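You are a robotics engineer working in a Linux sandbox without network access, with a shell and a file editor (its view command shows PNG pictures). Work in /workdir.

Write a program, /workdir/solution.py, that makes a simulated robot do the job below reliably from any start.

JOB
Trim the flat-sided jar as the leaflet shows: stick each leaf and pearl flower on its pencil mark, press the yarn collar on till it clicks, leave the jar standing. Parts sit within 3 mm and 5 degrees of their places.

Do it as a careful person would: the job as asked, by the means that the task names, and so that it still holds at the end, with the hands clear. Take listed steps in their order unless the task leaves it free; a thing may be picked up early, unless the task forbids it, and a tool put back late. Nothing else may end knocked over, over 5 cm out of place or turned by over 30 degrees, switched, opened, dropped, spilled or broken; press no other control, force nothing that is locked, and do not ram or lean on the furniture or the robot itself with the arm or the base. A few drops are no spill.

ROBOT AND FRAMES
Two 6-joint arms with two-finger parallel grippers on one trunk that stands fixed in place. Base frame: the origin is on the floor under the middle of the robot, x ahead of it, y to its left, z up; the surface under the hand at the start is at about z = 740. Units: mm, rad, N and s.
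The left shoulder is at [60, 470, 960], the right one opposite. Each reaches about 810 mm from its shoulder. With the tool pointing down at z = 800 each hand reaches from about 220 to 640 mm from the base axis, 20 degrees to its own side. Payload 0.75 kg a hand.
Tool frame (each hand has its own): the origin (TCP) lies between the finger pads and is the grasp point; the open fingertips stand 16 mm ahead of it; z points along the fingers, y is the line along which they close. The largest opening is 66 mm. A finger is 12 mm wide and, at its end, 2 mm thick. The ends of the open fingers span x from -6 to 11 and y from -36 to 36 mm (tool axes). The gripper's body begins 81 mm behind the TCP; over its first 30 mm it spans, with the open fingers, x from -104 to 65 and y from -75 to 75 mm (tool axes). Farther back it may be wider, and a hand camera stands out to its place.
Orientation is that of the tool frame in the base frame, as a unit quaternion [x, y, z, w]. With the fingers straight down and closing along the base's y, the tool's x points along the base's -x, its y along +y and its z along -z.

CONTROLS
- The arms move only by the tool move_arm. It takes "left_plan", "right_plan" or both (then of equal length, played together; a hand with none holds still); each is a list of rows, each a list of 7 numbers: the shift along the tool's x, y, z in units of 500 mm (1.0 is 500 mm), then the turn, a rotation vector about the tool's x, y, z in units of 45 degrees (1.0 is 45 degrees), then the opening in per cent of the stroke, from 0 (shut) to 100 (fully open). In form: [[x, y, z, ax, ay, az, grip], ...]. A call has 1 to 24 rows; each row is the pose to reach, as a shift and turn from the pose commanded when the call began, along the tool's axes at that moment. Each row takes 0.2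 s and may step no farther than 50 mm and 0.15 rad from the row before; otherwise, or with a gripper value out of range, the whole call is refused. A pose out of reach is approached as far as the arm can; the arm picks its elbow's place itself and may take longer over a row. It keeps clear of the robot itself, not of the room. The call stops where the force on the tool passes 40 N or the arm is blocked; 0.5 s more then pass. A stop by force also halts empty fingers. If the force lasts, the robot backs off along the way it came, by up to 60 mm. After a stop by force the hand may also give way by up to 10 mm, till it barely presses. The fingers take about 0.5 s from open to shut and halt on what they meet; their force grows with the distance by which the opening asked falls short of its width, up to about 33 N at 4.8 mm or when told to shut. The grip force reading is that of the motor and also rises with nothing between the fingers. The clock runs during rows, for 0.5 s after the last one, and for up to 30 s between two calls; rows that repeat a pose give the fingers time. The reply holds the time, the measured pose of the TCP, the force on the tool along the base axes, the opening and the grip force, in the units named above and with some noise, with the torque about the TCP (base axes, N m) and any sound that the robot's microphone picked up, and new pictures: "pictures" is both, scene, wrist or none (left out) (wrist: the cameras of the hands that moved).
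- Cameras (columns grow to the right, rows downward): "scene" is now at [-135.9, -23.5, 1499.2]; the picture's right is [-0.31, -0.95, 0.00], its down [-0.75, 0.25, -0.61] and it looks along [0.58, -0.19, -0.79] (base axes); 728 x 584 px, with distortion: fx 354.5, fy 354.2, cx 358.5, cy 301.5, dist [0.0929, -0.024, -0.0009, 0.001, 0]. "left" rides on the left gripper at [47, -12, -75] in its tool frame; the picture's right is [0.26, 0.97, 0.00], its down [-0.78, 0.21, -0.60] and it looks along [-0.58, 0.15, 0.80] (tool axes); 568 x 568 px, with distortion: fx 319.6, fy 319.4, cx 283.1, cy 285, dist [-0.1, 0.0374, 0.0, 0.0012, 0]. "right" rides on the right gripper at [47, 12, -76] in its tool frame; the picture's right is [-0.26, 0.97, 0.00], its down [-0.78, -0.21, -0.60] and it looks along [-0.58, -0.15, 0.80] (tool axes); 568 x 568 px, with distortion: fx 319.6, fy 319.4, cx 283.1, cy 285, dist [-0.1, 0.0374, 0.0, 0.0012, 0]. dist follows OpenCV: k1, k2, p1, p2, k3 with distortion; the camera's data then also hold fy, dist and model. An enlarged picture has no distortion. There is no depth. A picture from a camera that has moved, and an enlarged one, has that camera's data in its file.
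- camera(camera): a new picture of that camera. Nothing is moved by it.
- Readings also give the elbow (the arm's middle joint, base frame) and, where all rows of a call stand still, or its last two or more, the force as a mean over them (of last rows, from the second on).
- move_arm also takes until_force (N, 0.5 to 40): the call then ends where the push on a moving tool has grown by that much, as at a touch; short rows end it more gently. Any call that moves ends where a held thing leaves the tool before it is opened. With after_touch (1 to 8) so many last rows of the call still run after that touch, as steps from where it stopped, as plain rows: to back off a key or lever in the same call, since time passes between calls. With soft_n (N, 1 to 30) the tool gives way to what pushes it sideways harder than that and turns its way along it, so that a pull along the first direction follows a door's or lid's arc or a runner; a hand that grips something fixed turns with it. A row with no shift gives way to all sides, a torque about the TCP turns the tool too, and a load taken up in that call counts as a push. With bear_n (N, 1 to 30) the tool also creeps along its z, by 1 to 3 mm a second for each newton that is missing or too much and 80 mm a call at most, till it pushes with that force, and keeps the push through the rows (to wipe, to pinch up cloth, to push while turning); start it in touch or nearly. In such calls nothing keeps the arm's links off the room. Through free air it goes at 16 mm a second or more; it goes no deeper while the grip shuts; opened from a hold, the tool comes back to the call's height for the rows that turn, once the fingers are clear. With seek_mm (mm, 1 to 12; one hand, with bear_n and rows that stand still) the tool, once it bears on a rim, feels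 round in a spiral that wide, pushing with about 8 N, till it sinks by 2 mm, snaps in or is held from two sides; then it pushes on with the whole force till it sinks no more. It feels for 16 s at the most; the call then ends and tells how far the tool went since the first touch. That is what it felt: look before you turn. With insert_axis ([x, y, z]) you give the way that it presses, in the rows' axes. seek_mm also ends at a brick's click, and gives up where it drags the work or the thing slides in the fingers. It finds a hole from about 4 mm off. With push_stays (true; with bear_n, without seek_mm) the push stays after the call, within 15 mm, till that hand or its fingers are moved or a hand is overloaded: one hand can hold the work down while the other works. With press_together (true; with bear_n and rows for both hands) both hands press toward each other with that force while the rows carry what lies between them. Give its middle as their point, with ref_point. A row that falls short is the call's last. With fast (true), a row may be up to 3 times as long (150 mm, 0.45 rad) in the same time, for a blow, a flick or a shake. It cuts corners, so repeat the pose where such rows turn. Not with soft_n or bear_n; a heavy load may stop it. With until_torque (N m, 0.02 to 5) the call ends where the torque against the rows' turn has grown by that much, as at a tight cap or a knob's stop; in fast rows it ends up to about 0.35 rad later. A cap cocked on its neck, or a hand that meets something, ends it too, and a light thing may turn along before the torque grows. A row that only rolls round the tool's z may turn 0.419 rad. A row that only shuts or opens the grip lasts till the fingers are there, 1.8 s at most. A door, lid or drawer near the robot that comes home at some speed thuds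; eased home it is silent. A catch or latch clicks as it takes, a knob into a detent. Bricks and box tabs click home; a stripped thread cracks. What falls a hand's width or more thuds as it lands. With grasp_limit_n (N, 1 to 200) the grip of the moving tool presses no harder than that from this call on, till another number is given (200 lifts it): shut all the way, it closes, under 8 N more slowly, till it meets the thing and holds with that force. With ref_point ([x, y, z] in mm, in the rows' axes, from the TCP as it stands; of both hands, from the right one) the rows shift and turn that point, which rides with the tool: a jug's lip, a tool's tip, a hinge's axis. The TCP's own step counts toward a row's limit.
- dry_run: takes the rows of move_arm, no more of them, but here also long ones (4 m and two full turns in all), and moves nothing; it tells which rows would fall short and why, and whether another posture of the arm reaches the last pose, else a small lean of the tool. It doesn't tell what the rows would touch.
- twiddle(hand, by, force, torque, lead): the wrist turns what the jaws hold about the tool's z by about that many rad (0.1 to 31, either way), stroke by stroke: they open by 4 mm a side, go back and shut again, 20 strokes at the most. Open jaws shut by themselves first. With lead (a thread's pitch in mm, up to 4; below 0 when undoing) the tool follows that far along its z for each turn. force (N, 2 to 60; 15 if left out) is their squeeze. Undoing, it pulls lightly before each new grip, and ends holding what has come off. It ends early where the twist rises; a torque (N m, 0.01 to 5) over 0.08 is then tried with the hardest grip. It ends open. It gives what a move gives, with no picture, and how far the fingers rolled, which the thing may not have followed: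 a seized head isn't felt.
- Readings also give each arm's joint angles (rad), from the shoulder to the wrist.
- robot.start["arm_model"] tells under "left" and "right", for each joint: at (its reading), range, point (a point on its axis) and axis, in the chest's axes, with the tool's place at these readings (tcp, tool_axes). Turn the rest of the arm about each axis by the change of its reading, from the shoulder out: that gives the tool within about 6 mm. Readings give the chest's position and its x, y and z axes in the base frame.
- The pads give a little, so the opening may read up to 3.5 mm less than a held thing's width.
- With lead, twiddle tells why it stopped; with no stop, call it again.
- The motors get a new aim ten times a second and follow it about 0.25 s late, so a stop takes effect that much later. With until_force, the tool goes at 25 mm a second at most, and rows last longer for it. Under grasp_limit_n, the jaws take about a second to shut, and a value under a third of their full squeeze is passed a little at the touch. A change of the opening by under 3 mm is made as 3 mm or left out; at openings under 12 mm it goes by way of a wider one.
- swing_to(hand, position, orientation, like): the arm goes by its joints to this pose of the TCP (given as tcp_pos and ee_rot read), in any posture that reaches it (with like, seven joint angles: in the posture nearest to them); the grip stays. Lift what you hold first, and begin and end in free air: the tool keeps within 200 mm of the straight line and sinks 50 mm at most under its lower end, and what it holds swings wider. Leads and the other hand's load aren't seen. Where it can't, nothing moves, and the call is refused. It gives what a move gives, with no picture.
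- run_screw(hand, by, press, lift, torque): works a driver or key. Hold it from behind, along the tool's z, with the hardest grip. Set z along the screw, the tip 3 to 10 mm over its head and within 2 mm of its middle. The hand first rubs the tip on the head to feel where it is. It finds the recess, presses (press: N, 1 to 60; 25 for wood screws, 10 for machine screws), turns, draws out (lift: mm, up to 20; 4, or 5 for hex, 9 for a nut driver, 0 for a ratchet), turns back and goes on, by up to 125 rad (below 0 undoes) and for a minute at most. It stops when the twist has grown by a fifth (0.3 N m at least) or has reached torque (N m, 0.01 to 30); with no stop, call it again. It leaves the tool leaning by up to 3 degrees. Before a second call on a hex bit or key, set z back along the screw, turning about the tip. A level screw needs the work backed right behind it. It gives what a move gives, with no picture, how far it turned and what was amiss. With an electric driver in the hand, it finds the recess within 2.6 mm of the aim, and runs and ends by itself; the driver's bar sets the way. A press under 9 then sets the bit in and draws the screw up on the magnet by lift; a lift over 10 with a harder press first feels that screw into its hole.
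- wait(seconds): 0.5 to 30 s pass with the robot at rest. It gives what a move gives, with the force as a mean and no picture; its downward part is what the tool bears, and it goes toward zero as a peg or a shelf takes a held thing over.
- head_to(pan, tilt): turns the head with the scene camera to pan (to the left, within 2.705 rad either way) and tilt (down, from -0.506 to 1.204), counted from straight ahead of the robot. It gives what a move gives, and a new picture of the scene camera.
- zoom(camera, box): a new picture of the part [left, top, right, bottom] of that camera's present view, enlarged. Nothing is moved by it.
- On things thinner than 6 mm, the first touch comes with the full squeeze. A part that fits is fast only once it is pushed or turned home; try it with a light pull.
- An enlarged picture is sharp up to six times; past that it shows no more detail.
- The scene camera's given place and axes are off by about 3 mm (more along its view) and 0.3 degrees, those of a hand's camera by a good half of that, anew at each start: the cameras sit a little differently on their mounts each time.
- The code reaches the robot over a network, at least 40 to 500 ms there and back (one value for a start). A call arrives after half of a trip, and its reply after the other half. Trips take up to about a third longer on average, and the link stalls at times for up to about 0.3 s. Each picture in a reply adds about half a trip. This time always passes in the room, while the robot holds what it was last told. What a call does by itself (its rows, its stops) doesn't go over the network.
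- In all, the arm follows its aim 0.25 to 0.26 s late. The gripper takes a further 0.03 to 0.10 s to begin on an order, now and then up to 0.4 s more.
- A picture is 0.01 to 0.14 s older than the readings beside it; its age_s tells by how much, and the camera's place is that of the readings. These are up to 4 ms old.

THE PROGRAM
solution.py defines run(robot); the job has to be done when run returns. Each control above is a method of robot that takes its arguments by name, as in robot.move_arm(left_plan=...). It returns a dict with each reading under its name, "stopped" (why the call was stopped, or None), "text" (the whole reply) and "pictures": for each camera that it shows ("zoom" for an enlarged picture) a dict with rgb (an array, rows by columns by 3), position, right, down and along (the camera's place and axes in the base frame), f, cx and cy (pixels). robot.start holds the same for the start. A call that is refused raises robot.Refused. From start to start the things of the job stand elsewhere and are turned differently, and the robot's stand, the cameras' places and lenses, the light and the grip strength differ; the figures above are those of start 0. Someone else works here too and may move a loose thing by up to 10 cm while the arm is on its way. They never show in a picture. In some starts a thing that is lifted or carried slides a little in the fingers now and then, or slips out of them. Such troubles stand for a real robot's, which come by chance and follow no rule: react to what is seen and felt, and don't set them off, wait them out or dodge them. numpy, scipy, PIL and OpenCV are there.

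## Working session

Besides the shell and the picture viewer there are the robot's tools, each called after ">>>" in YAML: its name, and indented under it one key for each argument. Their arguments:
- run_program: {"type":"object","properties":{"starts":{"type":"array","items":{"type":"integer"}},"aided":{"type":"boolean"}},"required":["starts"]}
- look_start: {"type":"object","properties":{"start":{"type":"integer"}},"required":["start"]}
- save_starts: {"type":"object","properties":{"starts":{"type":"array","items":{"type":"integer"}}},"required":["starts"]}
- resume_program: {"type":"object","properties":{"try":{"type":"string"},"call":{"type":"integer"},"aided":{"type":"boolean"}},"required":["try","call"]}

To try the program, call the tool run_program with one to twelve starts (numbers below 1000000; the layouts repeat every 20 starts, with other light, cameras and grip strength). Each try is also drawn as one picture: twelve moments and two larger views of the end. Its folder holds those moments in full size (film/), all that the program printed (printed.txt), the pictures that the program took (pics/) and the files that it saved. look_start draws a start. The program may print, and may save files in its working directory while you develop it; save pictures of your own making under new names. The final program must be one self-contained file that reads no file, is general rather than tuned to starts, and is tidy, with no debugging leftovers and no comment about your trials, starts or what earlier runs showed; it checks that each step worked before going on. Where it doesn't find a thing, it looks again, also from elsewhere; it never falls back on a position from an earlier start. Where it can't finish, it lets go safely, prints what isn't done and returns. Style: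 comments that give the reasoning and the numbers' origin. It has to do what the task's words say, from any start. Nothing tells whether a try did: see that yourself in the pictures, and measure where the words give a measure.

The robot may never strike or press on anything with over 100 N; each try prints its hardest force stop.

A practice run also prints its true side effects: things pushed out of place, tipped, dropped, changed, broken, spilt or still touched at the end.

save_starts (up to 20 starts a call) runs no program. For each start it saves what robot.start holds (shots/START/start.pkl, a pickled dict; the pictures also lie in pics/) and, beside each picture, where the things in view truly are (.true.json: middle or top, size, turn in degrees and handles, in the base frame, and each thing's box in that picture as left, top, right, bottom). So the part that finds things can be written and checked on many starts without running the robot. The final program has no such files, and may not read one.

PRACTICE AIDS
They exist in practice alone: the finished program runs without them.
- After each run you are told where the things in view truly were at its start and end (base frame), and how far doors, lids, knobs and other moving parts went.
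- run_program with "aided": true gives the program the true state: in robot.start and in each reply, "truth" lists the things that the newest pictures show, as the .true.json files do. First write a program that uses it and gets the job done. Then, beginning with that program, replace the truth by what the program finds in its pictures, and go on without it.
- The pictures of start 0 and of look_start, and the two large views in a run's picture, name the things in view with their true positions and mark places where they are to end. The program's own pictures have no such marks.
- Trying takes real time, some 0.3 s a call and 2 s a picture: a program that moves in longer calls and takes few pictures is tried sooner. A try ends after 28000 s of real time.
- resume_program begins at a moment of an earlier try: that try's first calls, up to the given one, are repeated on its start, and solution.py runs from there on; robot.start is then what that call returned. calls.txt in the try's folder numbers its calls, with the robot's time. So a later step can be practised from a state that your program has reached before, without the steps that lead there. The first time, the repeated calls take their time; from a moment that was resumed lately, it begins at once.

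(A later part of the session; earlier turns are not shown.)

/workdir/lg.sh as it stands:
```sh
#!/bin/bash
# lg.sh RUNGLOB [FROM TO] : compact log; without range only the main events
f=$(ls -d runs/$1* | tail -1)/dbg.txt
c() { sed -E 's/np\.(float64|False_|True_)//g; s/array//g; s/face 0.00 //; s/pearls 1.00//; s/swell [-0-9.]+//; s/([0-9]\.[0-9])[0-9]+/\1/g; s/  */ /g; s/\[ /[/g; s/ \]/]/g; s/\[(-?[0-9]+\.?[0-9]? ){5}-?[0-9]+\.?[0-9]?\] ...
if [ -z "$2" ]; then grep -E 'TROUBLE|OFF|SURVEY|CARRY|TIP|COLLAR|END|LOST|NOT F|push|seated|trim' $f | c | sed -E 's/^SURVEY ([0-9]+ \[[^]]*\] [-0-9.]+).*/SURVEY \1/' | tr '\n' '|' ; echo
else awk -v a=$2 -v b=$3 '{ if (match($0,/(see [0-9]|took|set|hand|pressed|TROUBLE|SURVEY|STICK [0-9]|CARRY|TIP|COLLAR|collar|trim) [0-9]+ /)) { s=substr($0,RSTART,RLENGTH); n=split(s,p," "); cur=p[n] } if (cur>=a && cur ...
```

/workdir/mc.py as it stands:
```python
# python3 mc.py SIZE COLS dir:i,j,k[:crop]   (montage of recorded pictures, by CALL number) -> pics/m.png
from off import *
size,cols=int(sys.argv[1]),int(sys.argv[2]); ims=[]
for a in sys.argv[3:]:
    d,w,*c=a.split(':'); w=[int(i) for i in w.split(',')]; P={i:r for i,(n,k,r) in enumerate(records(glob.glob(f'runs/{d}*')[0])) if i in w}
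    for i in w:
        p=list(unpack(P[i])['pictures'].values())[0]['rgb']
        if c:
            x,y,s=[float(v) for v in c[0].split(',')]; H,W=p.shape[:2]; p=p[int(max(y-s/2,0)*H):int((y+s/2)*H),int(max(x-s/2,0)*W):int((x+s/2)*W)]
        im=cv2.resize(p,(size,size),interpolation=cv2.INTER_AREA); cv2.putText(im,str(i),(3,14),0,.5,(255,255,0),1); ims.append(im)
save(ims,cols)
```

```bash
cd /workdir; cat t_creep.py; W=170 ./lg.sh 066_start136 88 156 | grep -v approach
```

```text
from off import *
d=sys.argv[1]
for c,p,sh in cases(d,'JAR'):
    J=c['found']
    if J is None or J[2,2]<.9 or c['n']>int(sys.argv[2]): continue
    out=[]
    for k in range(3):
        if k in sh.stuck:
            T=J@sh.stuck[k]
            if not p.shows(p.project(apply(T,LEAF.cloud))[None]).all(): out.append(' '*24); continue
            f=Fit([p],LEAF,T,[1,1,.01,1e-4,1e-4,.05]); o=inv(J@MARKS[k])@f.T
            out.append('%5.2f %5.2f %5.1f (%.2f)'%(*o[:2,3],wrap(heading(o),180),f.share))
    if out: print(c['n'],' | '.join(out))
 pressed 90 [((13.9), ([0.3, 0.4, -1.6])), ((12.9), ([0.9, 0.4, -1.1])), ((13.6), ([0.5, 0.6, -1.2])), ((15.0), ([-0.2, -0.4, -1.3]))]
 see 1 92 miss [-0.9 1.4 -0.7 0. 0.0 -0.3] sd [0.9 0.7 0.8] chi 5 share 0.9 
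 see 0 92 miss [-1.0 1.2 0.3 0.0 -0. -0.4] sd [3.5 3.2 0.8] chi 0 share 0.8 face 1.0 
 OFF 0 [1.2 -0.8 -0.4] -0.0
STICK 1 92 185.7
 see 1 94 miss [2. 2. -0.2 0.0 0. 0.2] sd [6.1 6.1 6.0] chi 0 share 0.9 
 see 1 97 miss [-1.8 -0.3 0.3 0. -0. 0.3] sd [3.5 1.5 3.7] chi 1 share 1.0 
 level 767.7
 took 100 9.0 10.8 [2.9 -0. 17.1] [0.6 -0.9 1.9]
 in hand 102 (([0.8, -1.1, -0.0, -0.0, -0. , 1.7]), (1.0))
 see 0 102 miss [-0.0 0.2 0.1 -0.0 -0. -0.0] sd [0.9 0.7 0.8] chi 0 share 0.8 face 0.9 
 set 103 [0.9 -0.5 1.4]
 see 1 106 miss [1.0 0.3 -0.8 0.0 0.0 0.1] sd [3.3 3.1 0.7] chi 0 share 1.0 
 see 0 106 miss [-0.1 -0.1 0.3 -0.0 -0.0 -0.0] sd [3.3 3.1 0.8] chi 0 share 0.8 face 0.9 
 OFF 1 [0.2 -0.9 -0.1] 0.1
 pressed 119 [((14.8), ([0.6, 0.1, -1.0])), ((14.0), ([0.8, 0.5, -0.9])), ((15.3), ([0.3, 0.2, -1.1])), ((12.3), ([0.2, -0.0, -1.1]))]
 see 1 121 miss [-0.5 1.0 -0.7 0.0 0.0 0.1] sd [0.8 0.8 0.7] chi 2 share 1.0 
 see 0 121 miss [-0.6 1.1 0.3 -0.1 -0.0 0.0] sd [3.2 3.1 0.8] chi 0 share 0.9 face 0.9 
 OFF 1 [0.1 -1.0 -0.6] 0.0
STICK 2 121 243.7
 see 1 123 miss [1.3 2.7 -0.5 0.0 0. 0.5] sd [6.1 6.1 6.0] chi 0 share 0.9 
 see 1 126 miss [-2.3 -1.3 0.1 0. -0. 0.3] sd [3.5 1.6 3.7] chi 1 share 1.0 
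 level 768.3
 took 129 9.0 10.8 [3.4 0. 16.8] [1. -1. 2.8]
 in hand 131 (([0.3, -0.8, -0.1 , -0. , 0. , 2.0]), (1.0))
 see 0 131 miss [0.3 0.1 0.2 -0.0 -0.0 0.0] sd [0.9 0.7 0.7] chi 0 share 0.8 face 0.9 
 set 133 [1.2 -1.7 2.4]
 see 1 136 miss [-0.2 -0.5 -0.7 0.0 0. 1.1] sd [3.2 3.1 0.7] chi 0 share 1.0 
 see 0 136 miss [-0.3 0.5 0.2 -0.0 -0.0 0.1] sd [3.2 3.1 0.7] chi 0 share 0.8 face 0.9 
 OFF 2 [-0.8 -0.0 0.0] 0.9
 pressed 149 [((14.3), ([0.9, 1.2, -1.3])), ((14.4), ([-0.1 , -0.3, -1.3])), ((15.3), ([0.2, -0.0, -1.4])), ((11.7), ([1.3, 0.2, -1.3]))]
 see 1 151 miss [-0.8 1.0 -0.8 0.0 0. 0.5] sd [0.8 0.8 0.7] chi 4 share 1.0 
 see 0 151 miss [-0.6 1. -0.3 -0.0 -0.1 0.5] sd [3.2 3.1 0.7] chi 0 share 0.9 face 0.9 
 OFF 2 [-0.9 -0.1 -0.2] 0.7
STICK 3 151 101.3
 see 0 154 miss [-2.6 -0.8 0.3 -0.1 0.0 0.8] sd [4.2 3.6 0.8] chi 1 share 1.0 face 1.0 
 see 2 156 miss [-4.3 8.6 4.2 0.0 -0.0 -1.2] sd [6.1 6.2 6.0] chi 3 share 0.9 pearls 0.1
```

```bash
cd /workdir; python3 t_creep.py 066_start136 320; echo; python3 t_creep.py 066_start131 300; ./lg.sh 066_start131 | tr '|' '\n' | cut -c1-110 | head -32
```

```text
102  1.36 -1.09  -0.7 (1.00)
106  1.38 -1.11  -0.6 (1.00)
121  1.37 -1.10  -0.6 (1.00)
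131  1.49 -1.19  -1.3 (1.00) |  0.30 -1.11  -0.5 (1.00)
136                          |  0.25 -1.15  -0.5 (1.00)
151                          |  0.26 -1.15  -0.4 (1.00)
154  1.01 -0.86  -0.3 (0.98) | -0.10 -0.90  -0.4 (1.00) | -1.46  0.00   0.7 (1.00)
164                          |                          |                         
168                          |                          |                         
173                          |                          |                         
177                          |                          |                         
192                          |                          |                         
202                          |                          |                         
207                          |                          |                         
212                          |                          |                         
216                          |                          |                         
231                          |                          |                         
242                          |                          |                         
247                          |                          |                         
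262                          |                          |                         
272                          |                          |                         
277                          |                          |                         
292                          |                          |                         
295                          |  1.14 -0.81   3.9 (1.00) | -1.10 -0.07   0.8 (0.98)
308  1.07 -0.86  -0.5 (0.98) |  0.86 -0.85   0.2 (0.46) |                         
311                          |                          | -0.18  0.43   4.5 (1.00)

99  0.32  0.04  -0.4 (1.00)
103  0.33 -0.00  -0.4 (1.00)
118  0.28  0.02  -0.3 (1.00)
129                          | -1.05  0.08  -0.9 (1.00)
133                          | -0.44  0.35  -2.0 (1.00)
138  0.61 -0.41  -1.8 (1.00) | -0.33  0.63  -1.7 (1.00)
142                          | -0.48  0.28  -2.3 (1.00)
158                          | -0.72  0.25  -1.7 (1.00)
161 -0.23  0.43  -0.2 (1.00) | -1.03  0.93  -0.8 (1.00) |  0.59 -0.21   0.2 (1.00)
172                          |                          |                         
177                          |                          |                         
192                          |                          |                         
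201                          |                          |                         
206                          |                          |                         
223                          |                          |                         
234                          |                          |                         
238                          |                          |                         
254                          |                          |                         
263                          |                          |                         
269                          |                          |                         
284                          |                          |                         
287                          |                          |  0.87 -0.55   0.4 (1.00)
SURVEY 16 [429.3 3.9 740.] -90.0
CARRY 22 right [374.5 -101.6 862.] 119.9
TIP 34 True right
 OFF 0 [0.3 0.2 0.2] 0.1
 OFF 0 [0.2 0.2 0.0] 0.2
 OFF 1 [-1.0 0.1 0.0] -0.2
 OFF 1 [-1.1 0.2 -0.3] -0.2
 OFF 2 [1.7 1.0 -0.4] 1.1
 OFF 2 [1.0 -0.4 -0.4] 0.8
 OFF 2 [0.9 -0.5 -0.3] 1.1
 OFF 3 [-0.8 0.2 0.3] 0.1
 OFF 3 [-0.8 0.2 0.2] 0.0
 OFF 4 [-0.7 0.5 0.1] -0.6
 OFF 4 [-0.7 0.5 -0.2] -0.5
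 OFF 5 [-0.3 0.3 0.0] -0.6
 OFF 5 [-0.3 0.3 -0.1] -0.4
 OFF 6 [-1.0 0.4 0.2] -0.1
 OFF 6 [-0.9 0.4 -0.0] -0.0
TIP 284 False right
 trim 297 [(0, (1.0), 1.0), (1, (0.0), 1.0), (2, (0.8), 1.0), (3, (0.9), (0.1)), (4, (0.9), (0.1)), (5, (0.9),
 trim 299 [(1, (0.0), 1.0)]
 trim 301 [(1, (0.0), 1.0)]
TROUBLE 308 a part has come off the jar
SURVEY 321 [378.2 -133.0 740.] 28.5
TROUBLE 321 1
SURVEY 333 [380.3 -132.5 740.] 28.6
TIP 335 True right
 OFF 1 [-0.9 -0.2 -0.1] 0.3
 OFF 1 [-1.0 -0.3 -0.3] 0.0
TIP 448 False right
 trim 464 [(0, (1.0), 1.0), (2, (0.9), 1.0), (3, (0.9), (0.1)), (4, (0.9), (0.1)), (5, (0.9), (0.1)), (6, (0.9
CARRY 464 right [320. 28. 0.] 0
```

```bash
cd /workdir; W=190 ./lg.sh 066_start136 366 440 | grep -v "option\|loose?\|jar?" | head -70
```

```text
STICK 1 367 677.4
 see 0 371 miss [-3.5 4.2 1.2 -0.1 -0.0 0.6] sd [4.1 4.1 0.8] chi 4 share 0.9 face 0.8 
 look 374 [(np.float32(0.6), ([366.0, -160.5, 752.2]))]
 look 376 [(np.float32(0.5), ([357.0, -174.3, 752.2]))]
 fit 2 [364.1 -165.9 746.3] [0.9 -0.4 0.0] 1.9 0.9
 look 378 [(np.float32(0.6), ([353.4, -161.7, 752.2]))]
 fit 2 [364.4 -165.1 745.5] [0.9 -0.4 0.0] 2.5 0.9
 fit 2 [363.7 -167.0 747.3] [0.7 -0.3 0.5] 2.0 0.9
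 look 380 [(np.float32(0.6), ([361.2, -154.5, 752.2]))]
 fit 2 [364.3 -165.3 745.5] [0.9 -0.4 0.0] 1.9 0.9
 fit 2 [364.1 -165.0 745.4] [0.9 -0.4 -0.] 0.3 1.0
 fit 2 [363.8 -164.7 745.4] [0.9 -0.4 0.] 0.1 1.0
 fit 3 [364.3 -165.0 745.5] [0.9 -0.4 0.0] 3.2 0.9
 fit 3 [364.0 -164.9 745.4] [0.9 -0.4 -0.0] 2.3 1.0
 face? [((0.8), np.float32(0.2)), ((0.5), np.float32(0.2)), ((0.2), np.float32(0.2))]
 EXAMINED 380 right 1 [364.0 -164.9 745.4] [0.9 -0.4 -0.0] 65 1.0 3 [0.3 4.0]
 REGRIP 380 right lean -15 to 52 [394.6 -203.1 769.1] 36 room -1.4
 over 385 [0.9 0.0 -0.1] 0.7
 approach [5.0 -0.4 15.4] [0.5 -0.5 -1.1] [-5.2 -8. 30.2]
 approach [5.1 -0.6 15.3] [0.2 -0.6 -1.3] [-5.1 -8.4 30.1]
True
TROUBLE 389 the fingers came down on something
SURVEY 396 [356.9 -75.0 790.] 25.9 True [(0, [509.0, 354.0, 766.0]), (1, [365.0, -170.0, 740.0])]
STICK 1 396 769.6
 see 0 398 miss [6.5 4.5 1.2 -0.0 -0.0 -0.3] sd [6.1 6.0 0.8] chi 3 share 0.9 face 0.9 
 look 401 [(np.float32(0.7), ([366.2, -160.7, 741.8]))]
 look 403 [(np.float32(0.6), ([369.2, -164.3, 741.8]))]
 fit 2 [364.1 -165.0 745.4] [0.9 -0.4 -0.0] 2.1 0.9
 look 405 [(np.float32(0.6), ([367.4, -167.9, 741.8]))]
 fit 2 [364.2 -165.2 745.4] [0.9 -0.4 0.0] 1.9 0.9
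 fit 2 [364.5 -164.7 745.9] [-0.7 0.5 0.3] 0.2 0.9
 fit 3 [364.3 -164.9 745.5] [0.9 -0.4 -0.0] 2.8 0.9
 face? [((0.7), np.float32(0.2)), ((0.6), np.float32(0.2)), ((0.0), np.float32(0.2))]
 EXAMINED 405 right 1 [364.3 -164.9 745.5] [0.9 -0.4 -0.0] 65 0.9 3 [-0.2 3.3]
 REGRIP 405 right lean 0 to 52 [394.4 -204.2 769.1] 36 room -0.9
 over 409 [0.5 0.0 -0.1] 0.8
 approach [2.2 1.3 15.2] [0.3 -0.6 -0.2] [-7.5 -8.6 36.9]
 approach [3.9 1.1 15.1] [0.5 -0.7 -0.4] [-7.2 -8.1 35.2]
True
TROUBLE 413 the fingers came down on something
SURVEY 420 [357.4 -75.4 790.] 25.9 True [(0, [510.0, 354.0, 766.0]), (1, [366.0, -171.0, 740.0])]
STICK 1 420 843.0
 see 0 422 miss [5.6 4.9 0.9 -0.0 -0.0 -0.3] sd [6.1 6.0 0.8] chi 2 share 0.9 face 0.9 
 look 425 [(np.float32(0.7), ([367.0, -160.1, 741.8]))]
 look 427 [(np.float32(0.6), ([368.8, -164.3, 741.8]))]
 fit 2 [364.3 -165.1 745.4] [0.9 -0.4 -0.0] 2.3 0.9
 look 429 [(np.float32(0.6), ([367.6, -167.3, 741.8]))]
 fit 2 [364.4 -165.1 745.4] [0.9 -0.4 0.0] 2.1 0.9
 fit 2 [364.5 -164.9 745.5] [0.8 -0.4 -0.0] 0.1 1.0
 fit 3 [364.4 -164.9 745.5] [0.9 -0.4 -0.0] 3.2 0.9
 face? [((0.7), np.float32(0.2)), ((0.6), np.float32(0.2)), ((0.0), np.float32(0.1))]
 EXAMINED 429 right 1 [364.4 -164.9 745.5] [0.9 -0.4 -0.0] 65 0.9 3 [-0.7 4.4]
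 REGRIP 429 right lean -30 to 52 [394.5 -203.3 769.1] 36 room -3.0
 over 434 [0.6 0.1 -0.3] 0.6
 approach [5.2 -1.0 15.5] [0.1 -0.2 -1.4] [-3.5 -6.3 26.3]
 approach [6.8 -2.1 15.5] [0.0 -0.3 -1.6] [-2.1 -7.2 27.]
True
TROUBLE 438 the fingers came down on something
```

```bash
cd /workdir; python3 mc.py 500 3 066_start136:374,376,378,380,385,392; W=190 ./lg.sh 066_start136 440 600 | grep "EXAM\|REGRIP\|TROUB\|took\|put\|approach\|look\|over" | head -70
```

```text
 look 450 [(np.float32(0.6), ([366.8, -159.5 , 741.8]))]
 look 452 [(np.float32(0.6), ([369.2, -164.3 , 741.8]))]
 look 454 [(np.float32(0.6), ([367.4, -167.9 , 741.8]))]
 look 458 [(np.float32(0.6), ([364.4, -156.5 , 741.8])), (np.float32(0.6), ([357.8, -165.5 , 741.8]))]
 look 462 [(np.float32(0.7), ([366.2, -160.1 , 741.8]))]
 look 464 [(np.float32(0.7), ([366.2, -166.1 , 741.8]))]
 EXAMINED 464 right 1 [364.6 -164.9 745.9] [0.7 -0.5 -0.3] 60 0.9 3 [1.2 2.8]
 REGRIP 464 right lean -15 to -66 [389.8 -206.0 772.4] 36 room 0.1
 over 467 [-0.2 0.5 -0.3] 0.5
 approach [-0.2 1.0 12.0] [0.0 -0.3 0.1] [-7.7 -8.3 27.1]
 approach [0.3 0.8 12.3] [0.3 -0.4 -0.1] [-9.5 -8.1 28.6]
TROUBLE 471 the fingers came down on something
 look 482 [(np.float32(0.7), ([366.2, -160.7, 741.8]))]
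 look 484 [(np.float32(0.6), ([369.2, -164.9, 741.8]))]
 look 486 [(np.float32(0.6), ([366.8, -167.3, 741.8]))]
 look 490 [(np.float32(0.6), ([364.4, -156.5, 741.8])), (np.float32(0.6), ([362.0, -164.3, 741.8]))]
 look 494 [(np.float32(0.7), ([366.2, -159.5, 741.8]))]
 look 496 [(np.float32(0.7), ([366.2, -166.1, 741.8]))]
 EXAMINED 496 right 1 [364.2 -165.1 745.5] [0.9 -0.4 0.0] 65 0.9 3 [-0.2 3.7]
 REGRIP 496 right lean -45 to 45 [375.2 69.4 752.5] 36 room -5.2
 over 500 [0.6 0.2 -0.5] 0.5
 approach [4.8 -2.0 15.5] [-0.1 0.2 -2.0] [-5.1 -8.4 27.5]
 approach [6.2 -2.1 15.7] [-0.1 0.4 -2.1] [-2.9 -7.5 26.7]
TROUBLE 504 the fingers came down on something
 look 516 [(np.float32(0.7), ([366.4, -160.1, 741.8]))]
 look 518 [(np.float32(0.6), ([369.4, -164.3, 741.8]))]
 look 520 [(np.float32(0.6), ([367.0, -167.9, 741.8]))]
 look 524 [(np.float32(0.6), ([364.6, -156.5, 741.8])), (np.float32(0.6), ([360.4, -166.7, 741.8]))]
 look 528 [(np.float32(0.7), ([366.4, -159.5, 741.8]))]
 look 530 [(np.float32(0.7), ([366.4, -166.1, 741.8]))]
 EXAMINED 530 right 1 [363.7 -165.3 741.8] [0. -0. -1.] 70 0.9 3 [0.2 3.8]
 REGRIP 530 right lean 15 to -72 [384.9 -205.7 780.6] 19 room 2.7
 over 534 [-0.3 -0.9 -0.1] 0.3
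TROUBLE 534 a part is not where it was
 look 545 [(np.float32(0.7), ([366.7, -160.0, 741.8]))]
 look 547 [(np.float32(0.6), ([369.7, -164.8, 741.8]))]
 look 549 [(np.float32(0.6), ([367.3, -167.2, 741.8]))]
 look 553 [(np.float32(0.6), ([364.3, -156.4, 741.8])), (np.float32(0.6), ([360.1, -166.6, 741.8]))]
 look 557 [(np.float32(0.7), ([366.1, -160.0, 741.8]))]
 look 559 [(np.float32(0.7), ([366.7, -166.0, 741.8]))]
 EXAMINED 559 right 1 [363.8 -165.5 741.8] [-0. -0. -1.] 70 0.9 3 [1.5 2.7]
 REGRIP 559 right lean 0 to -72 [389.9 -206.1 782.0] 19 room 1.3
 over 563 [1.9 1.1 0.1] 0.1
 approach [-0.6 0.7 0.4] [-0.1 0.0 0.0] [0. 0.2 1.1]
 took 566 2.7 10.8 [6.4 -0. 12.9] [-0.5 -0.1 4.4]
TROUBLE 567 the fingers did not close on the part alone
 look 588 []
 look 590 []
 look 593 []
TROUBLE 593 a part is not where it wasTraceback (most recent call last):
  File "/workdir/mc.py", line 7, in <module>
    p=list(unpack(P[i])['pictures'].values())[0]['rgb']
      ~~~~~~~~~~~~~~~~~~~~~~~~~~~~~~~~~~~~~~~^^^
IndexError: list index out of range
```

View /workdir/pics/m.png

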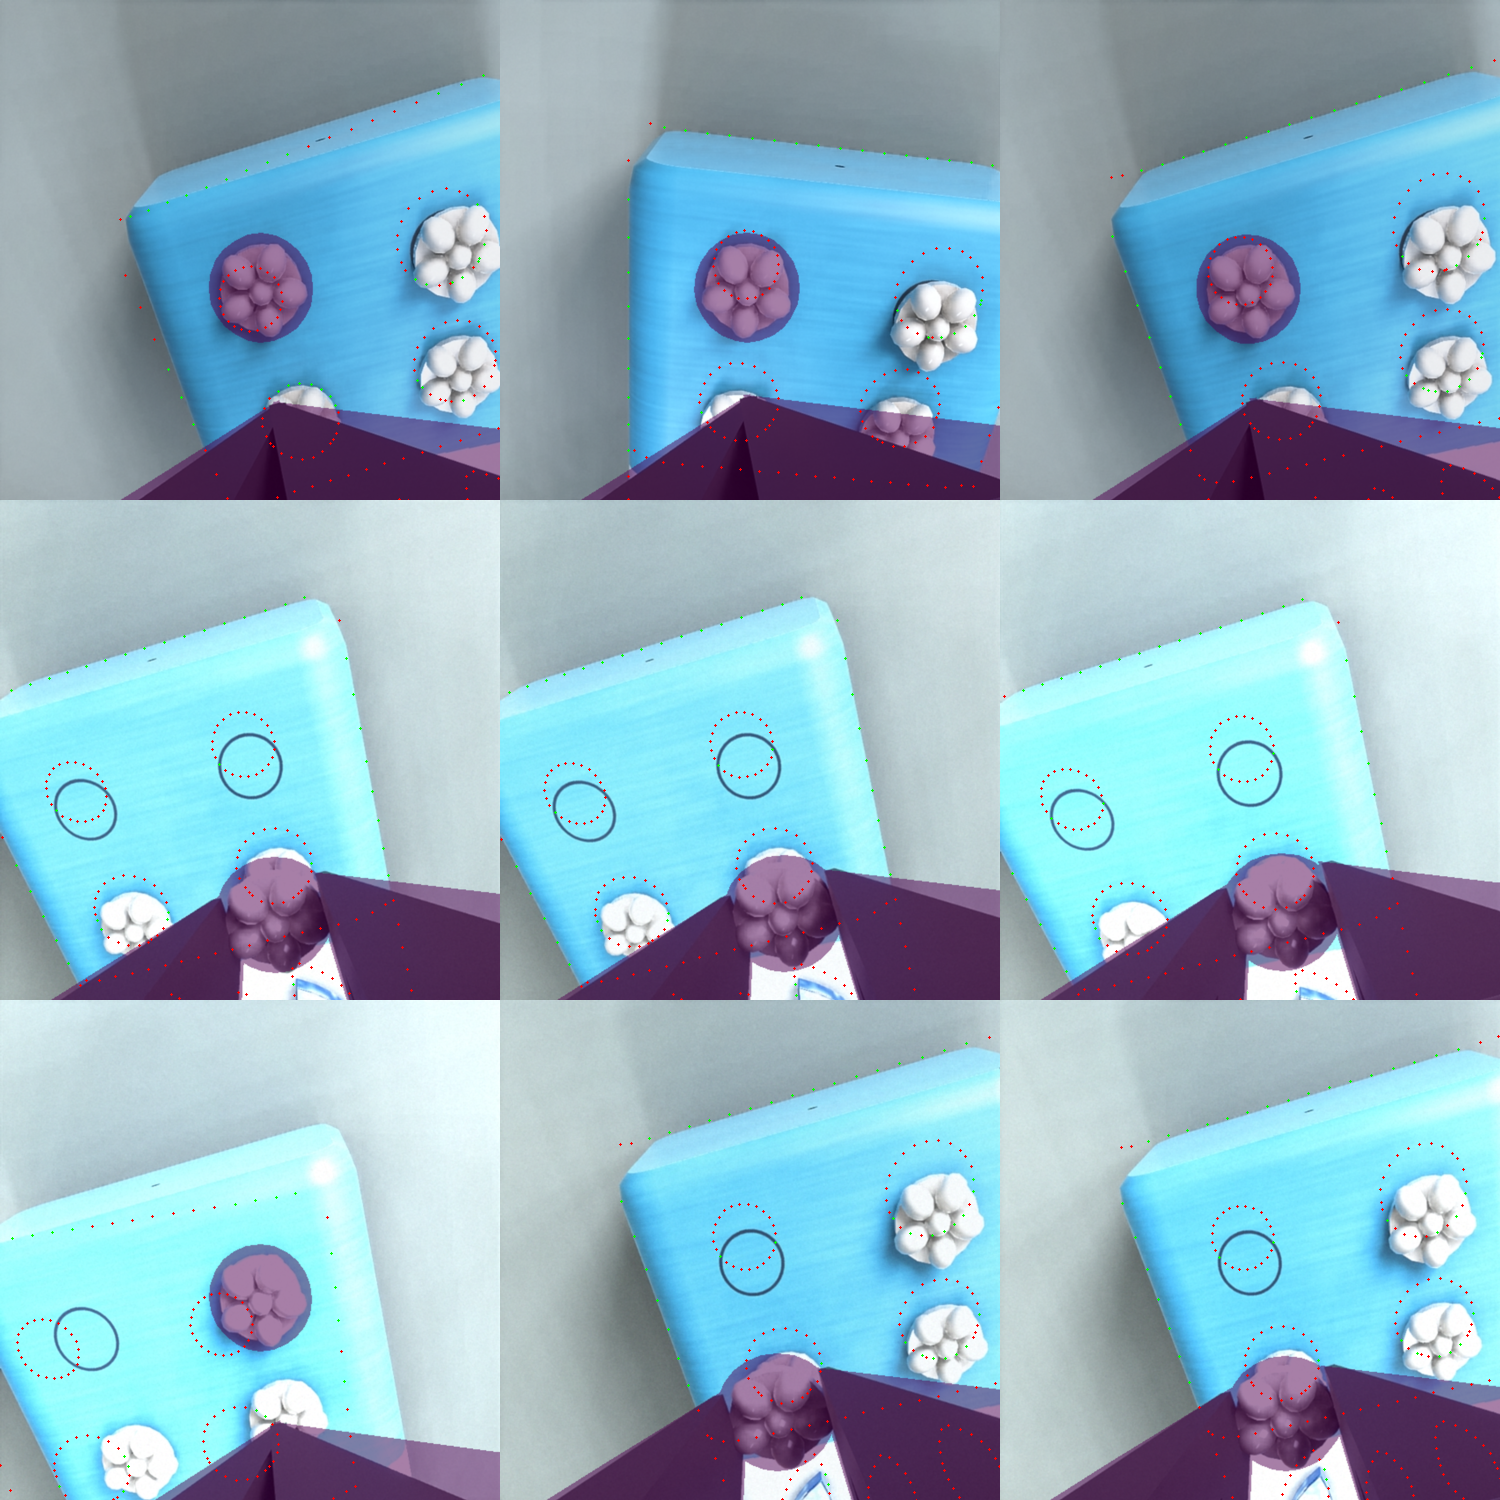

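```bash
cd /workdir; python3 mc.py 400 3 066_start136:374,376,378,380,385,563
```

```text
(no output)
```

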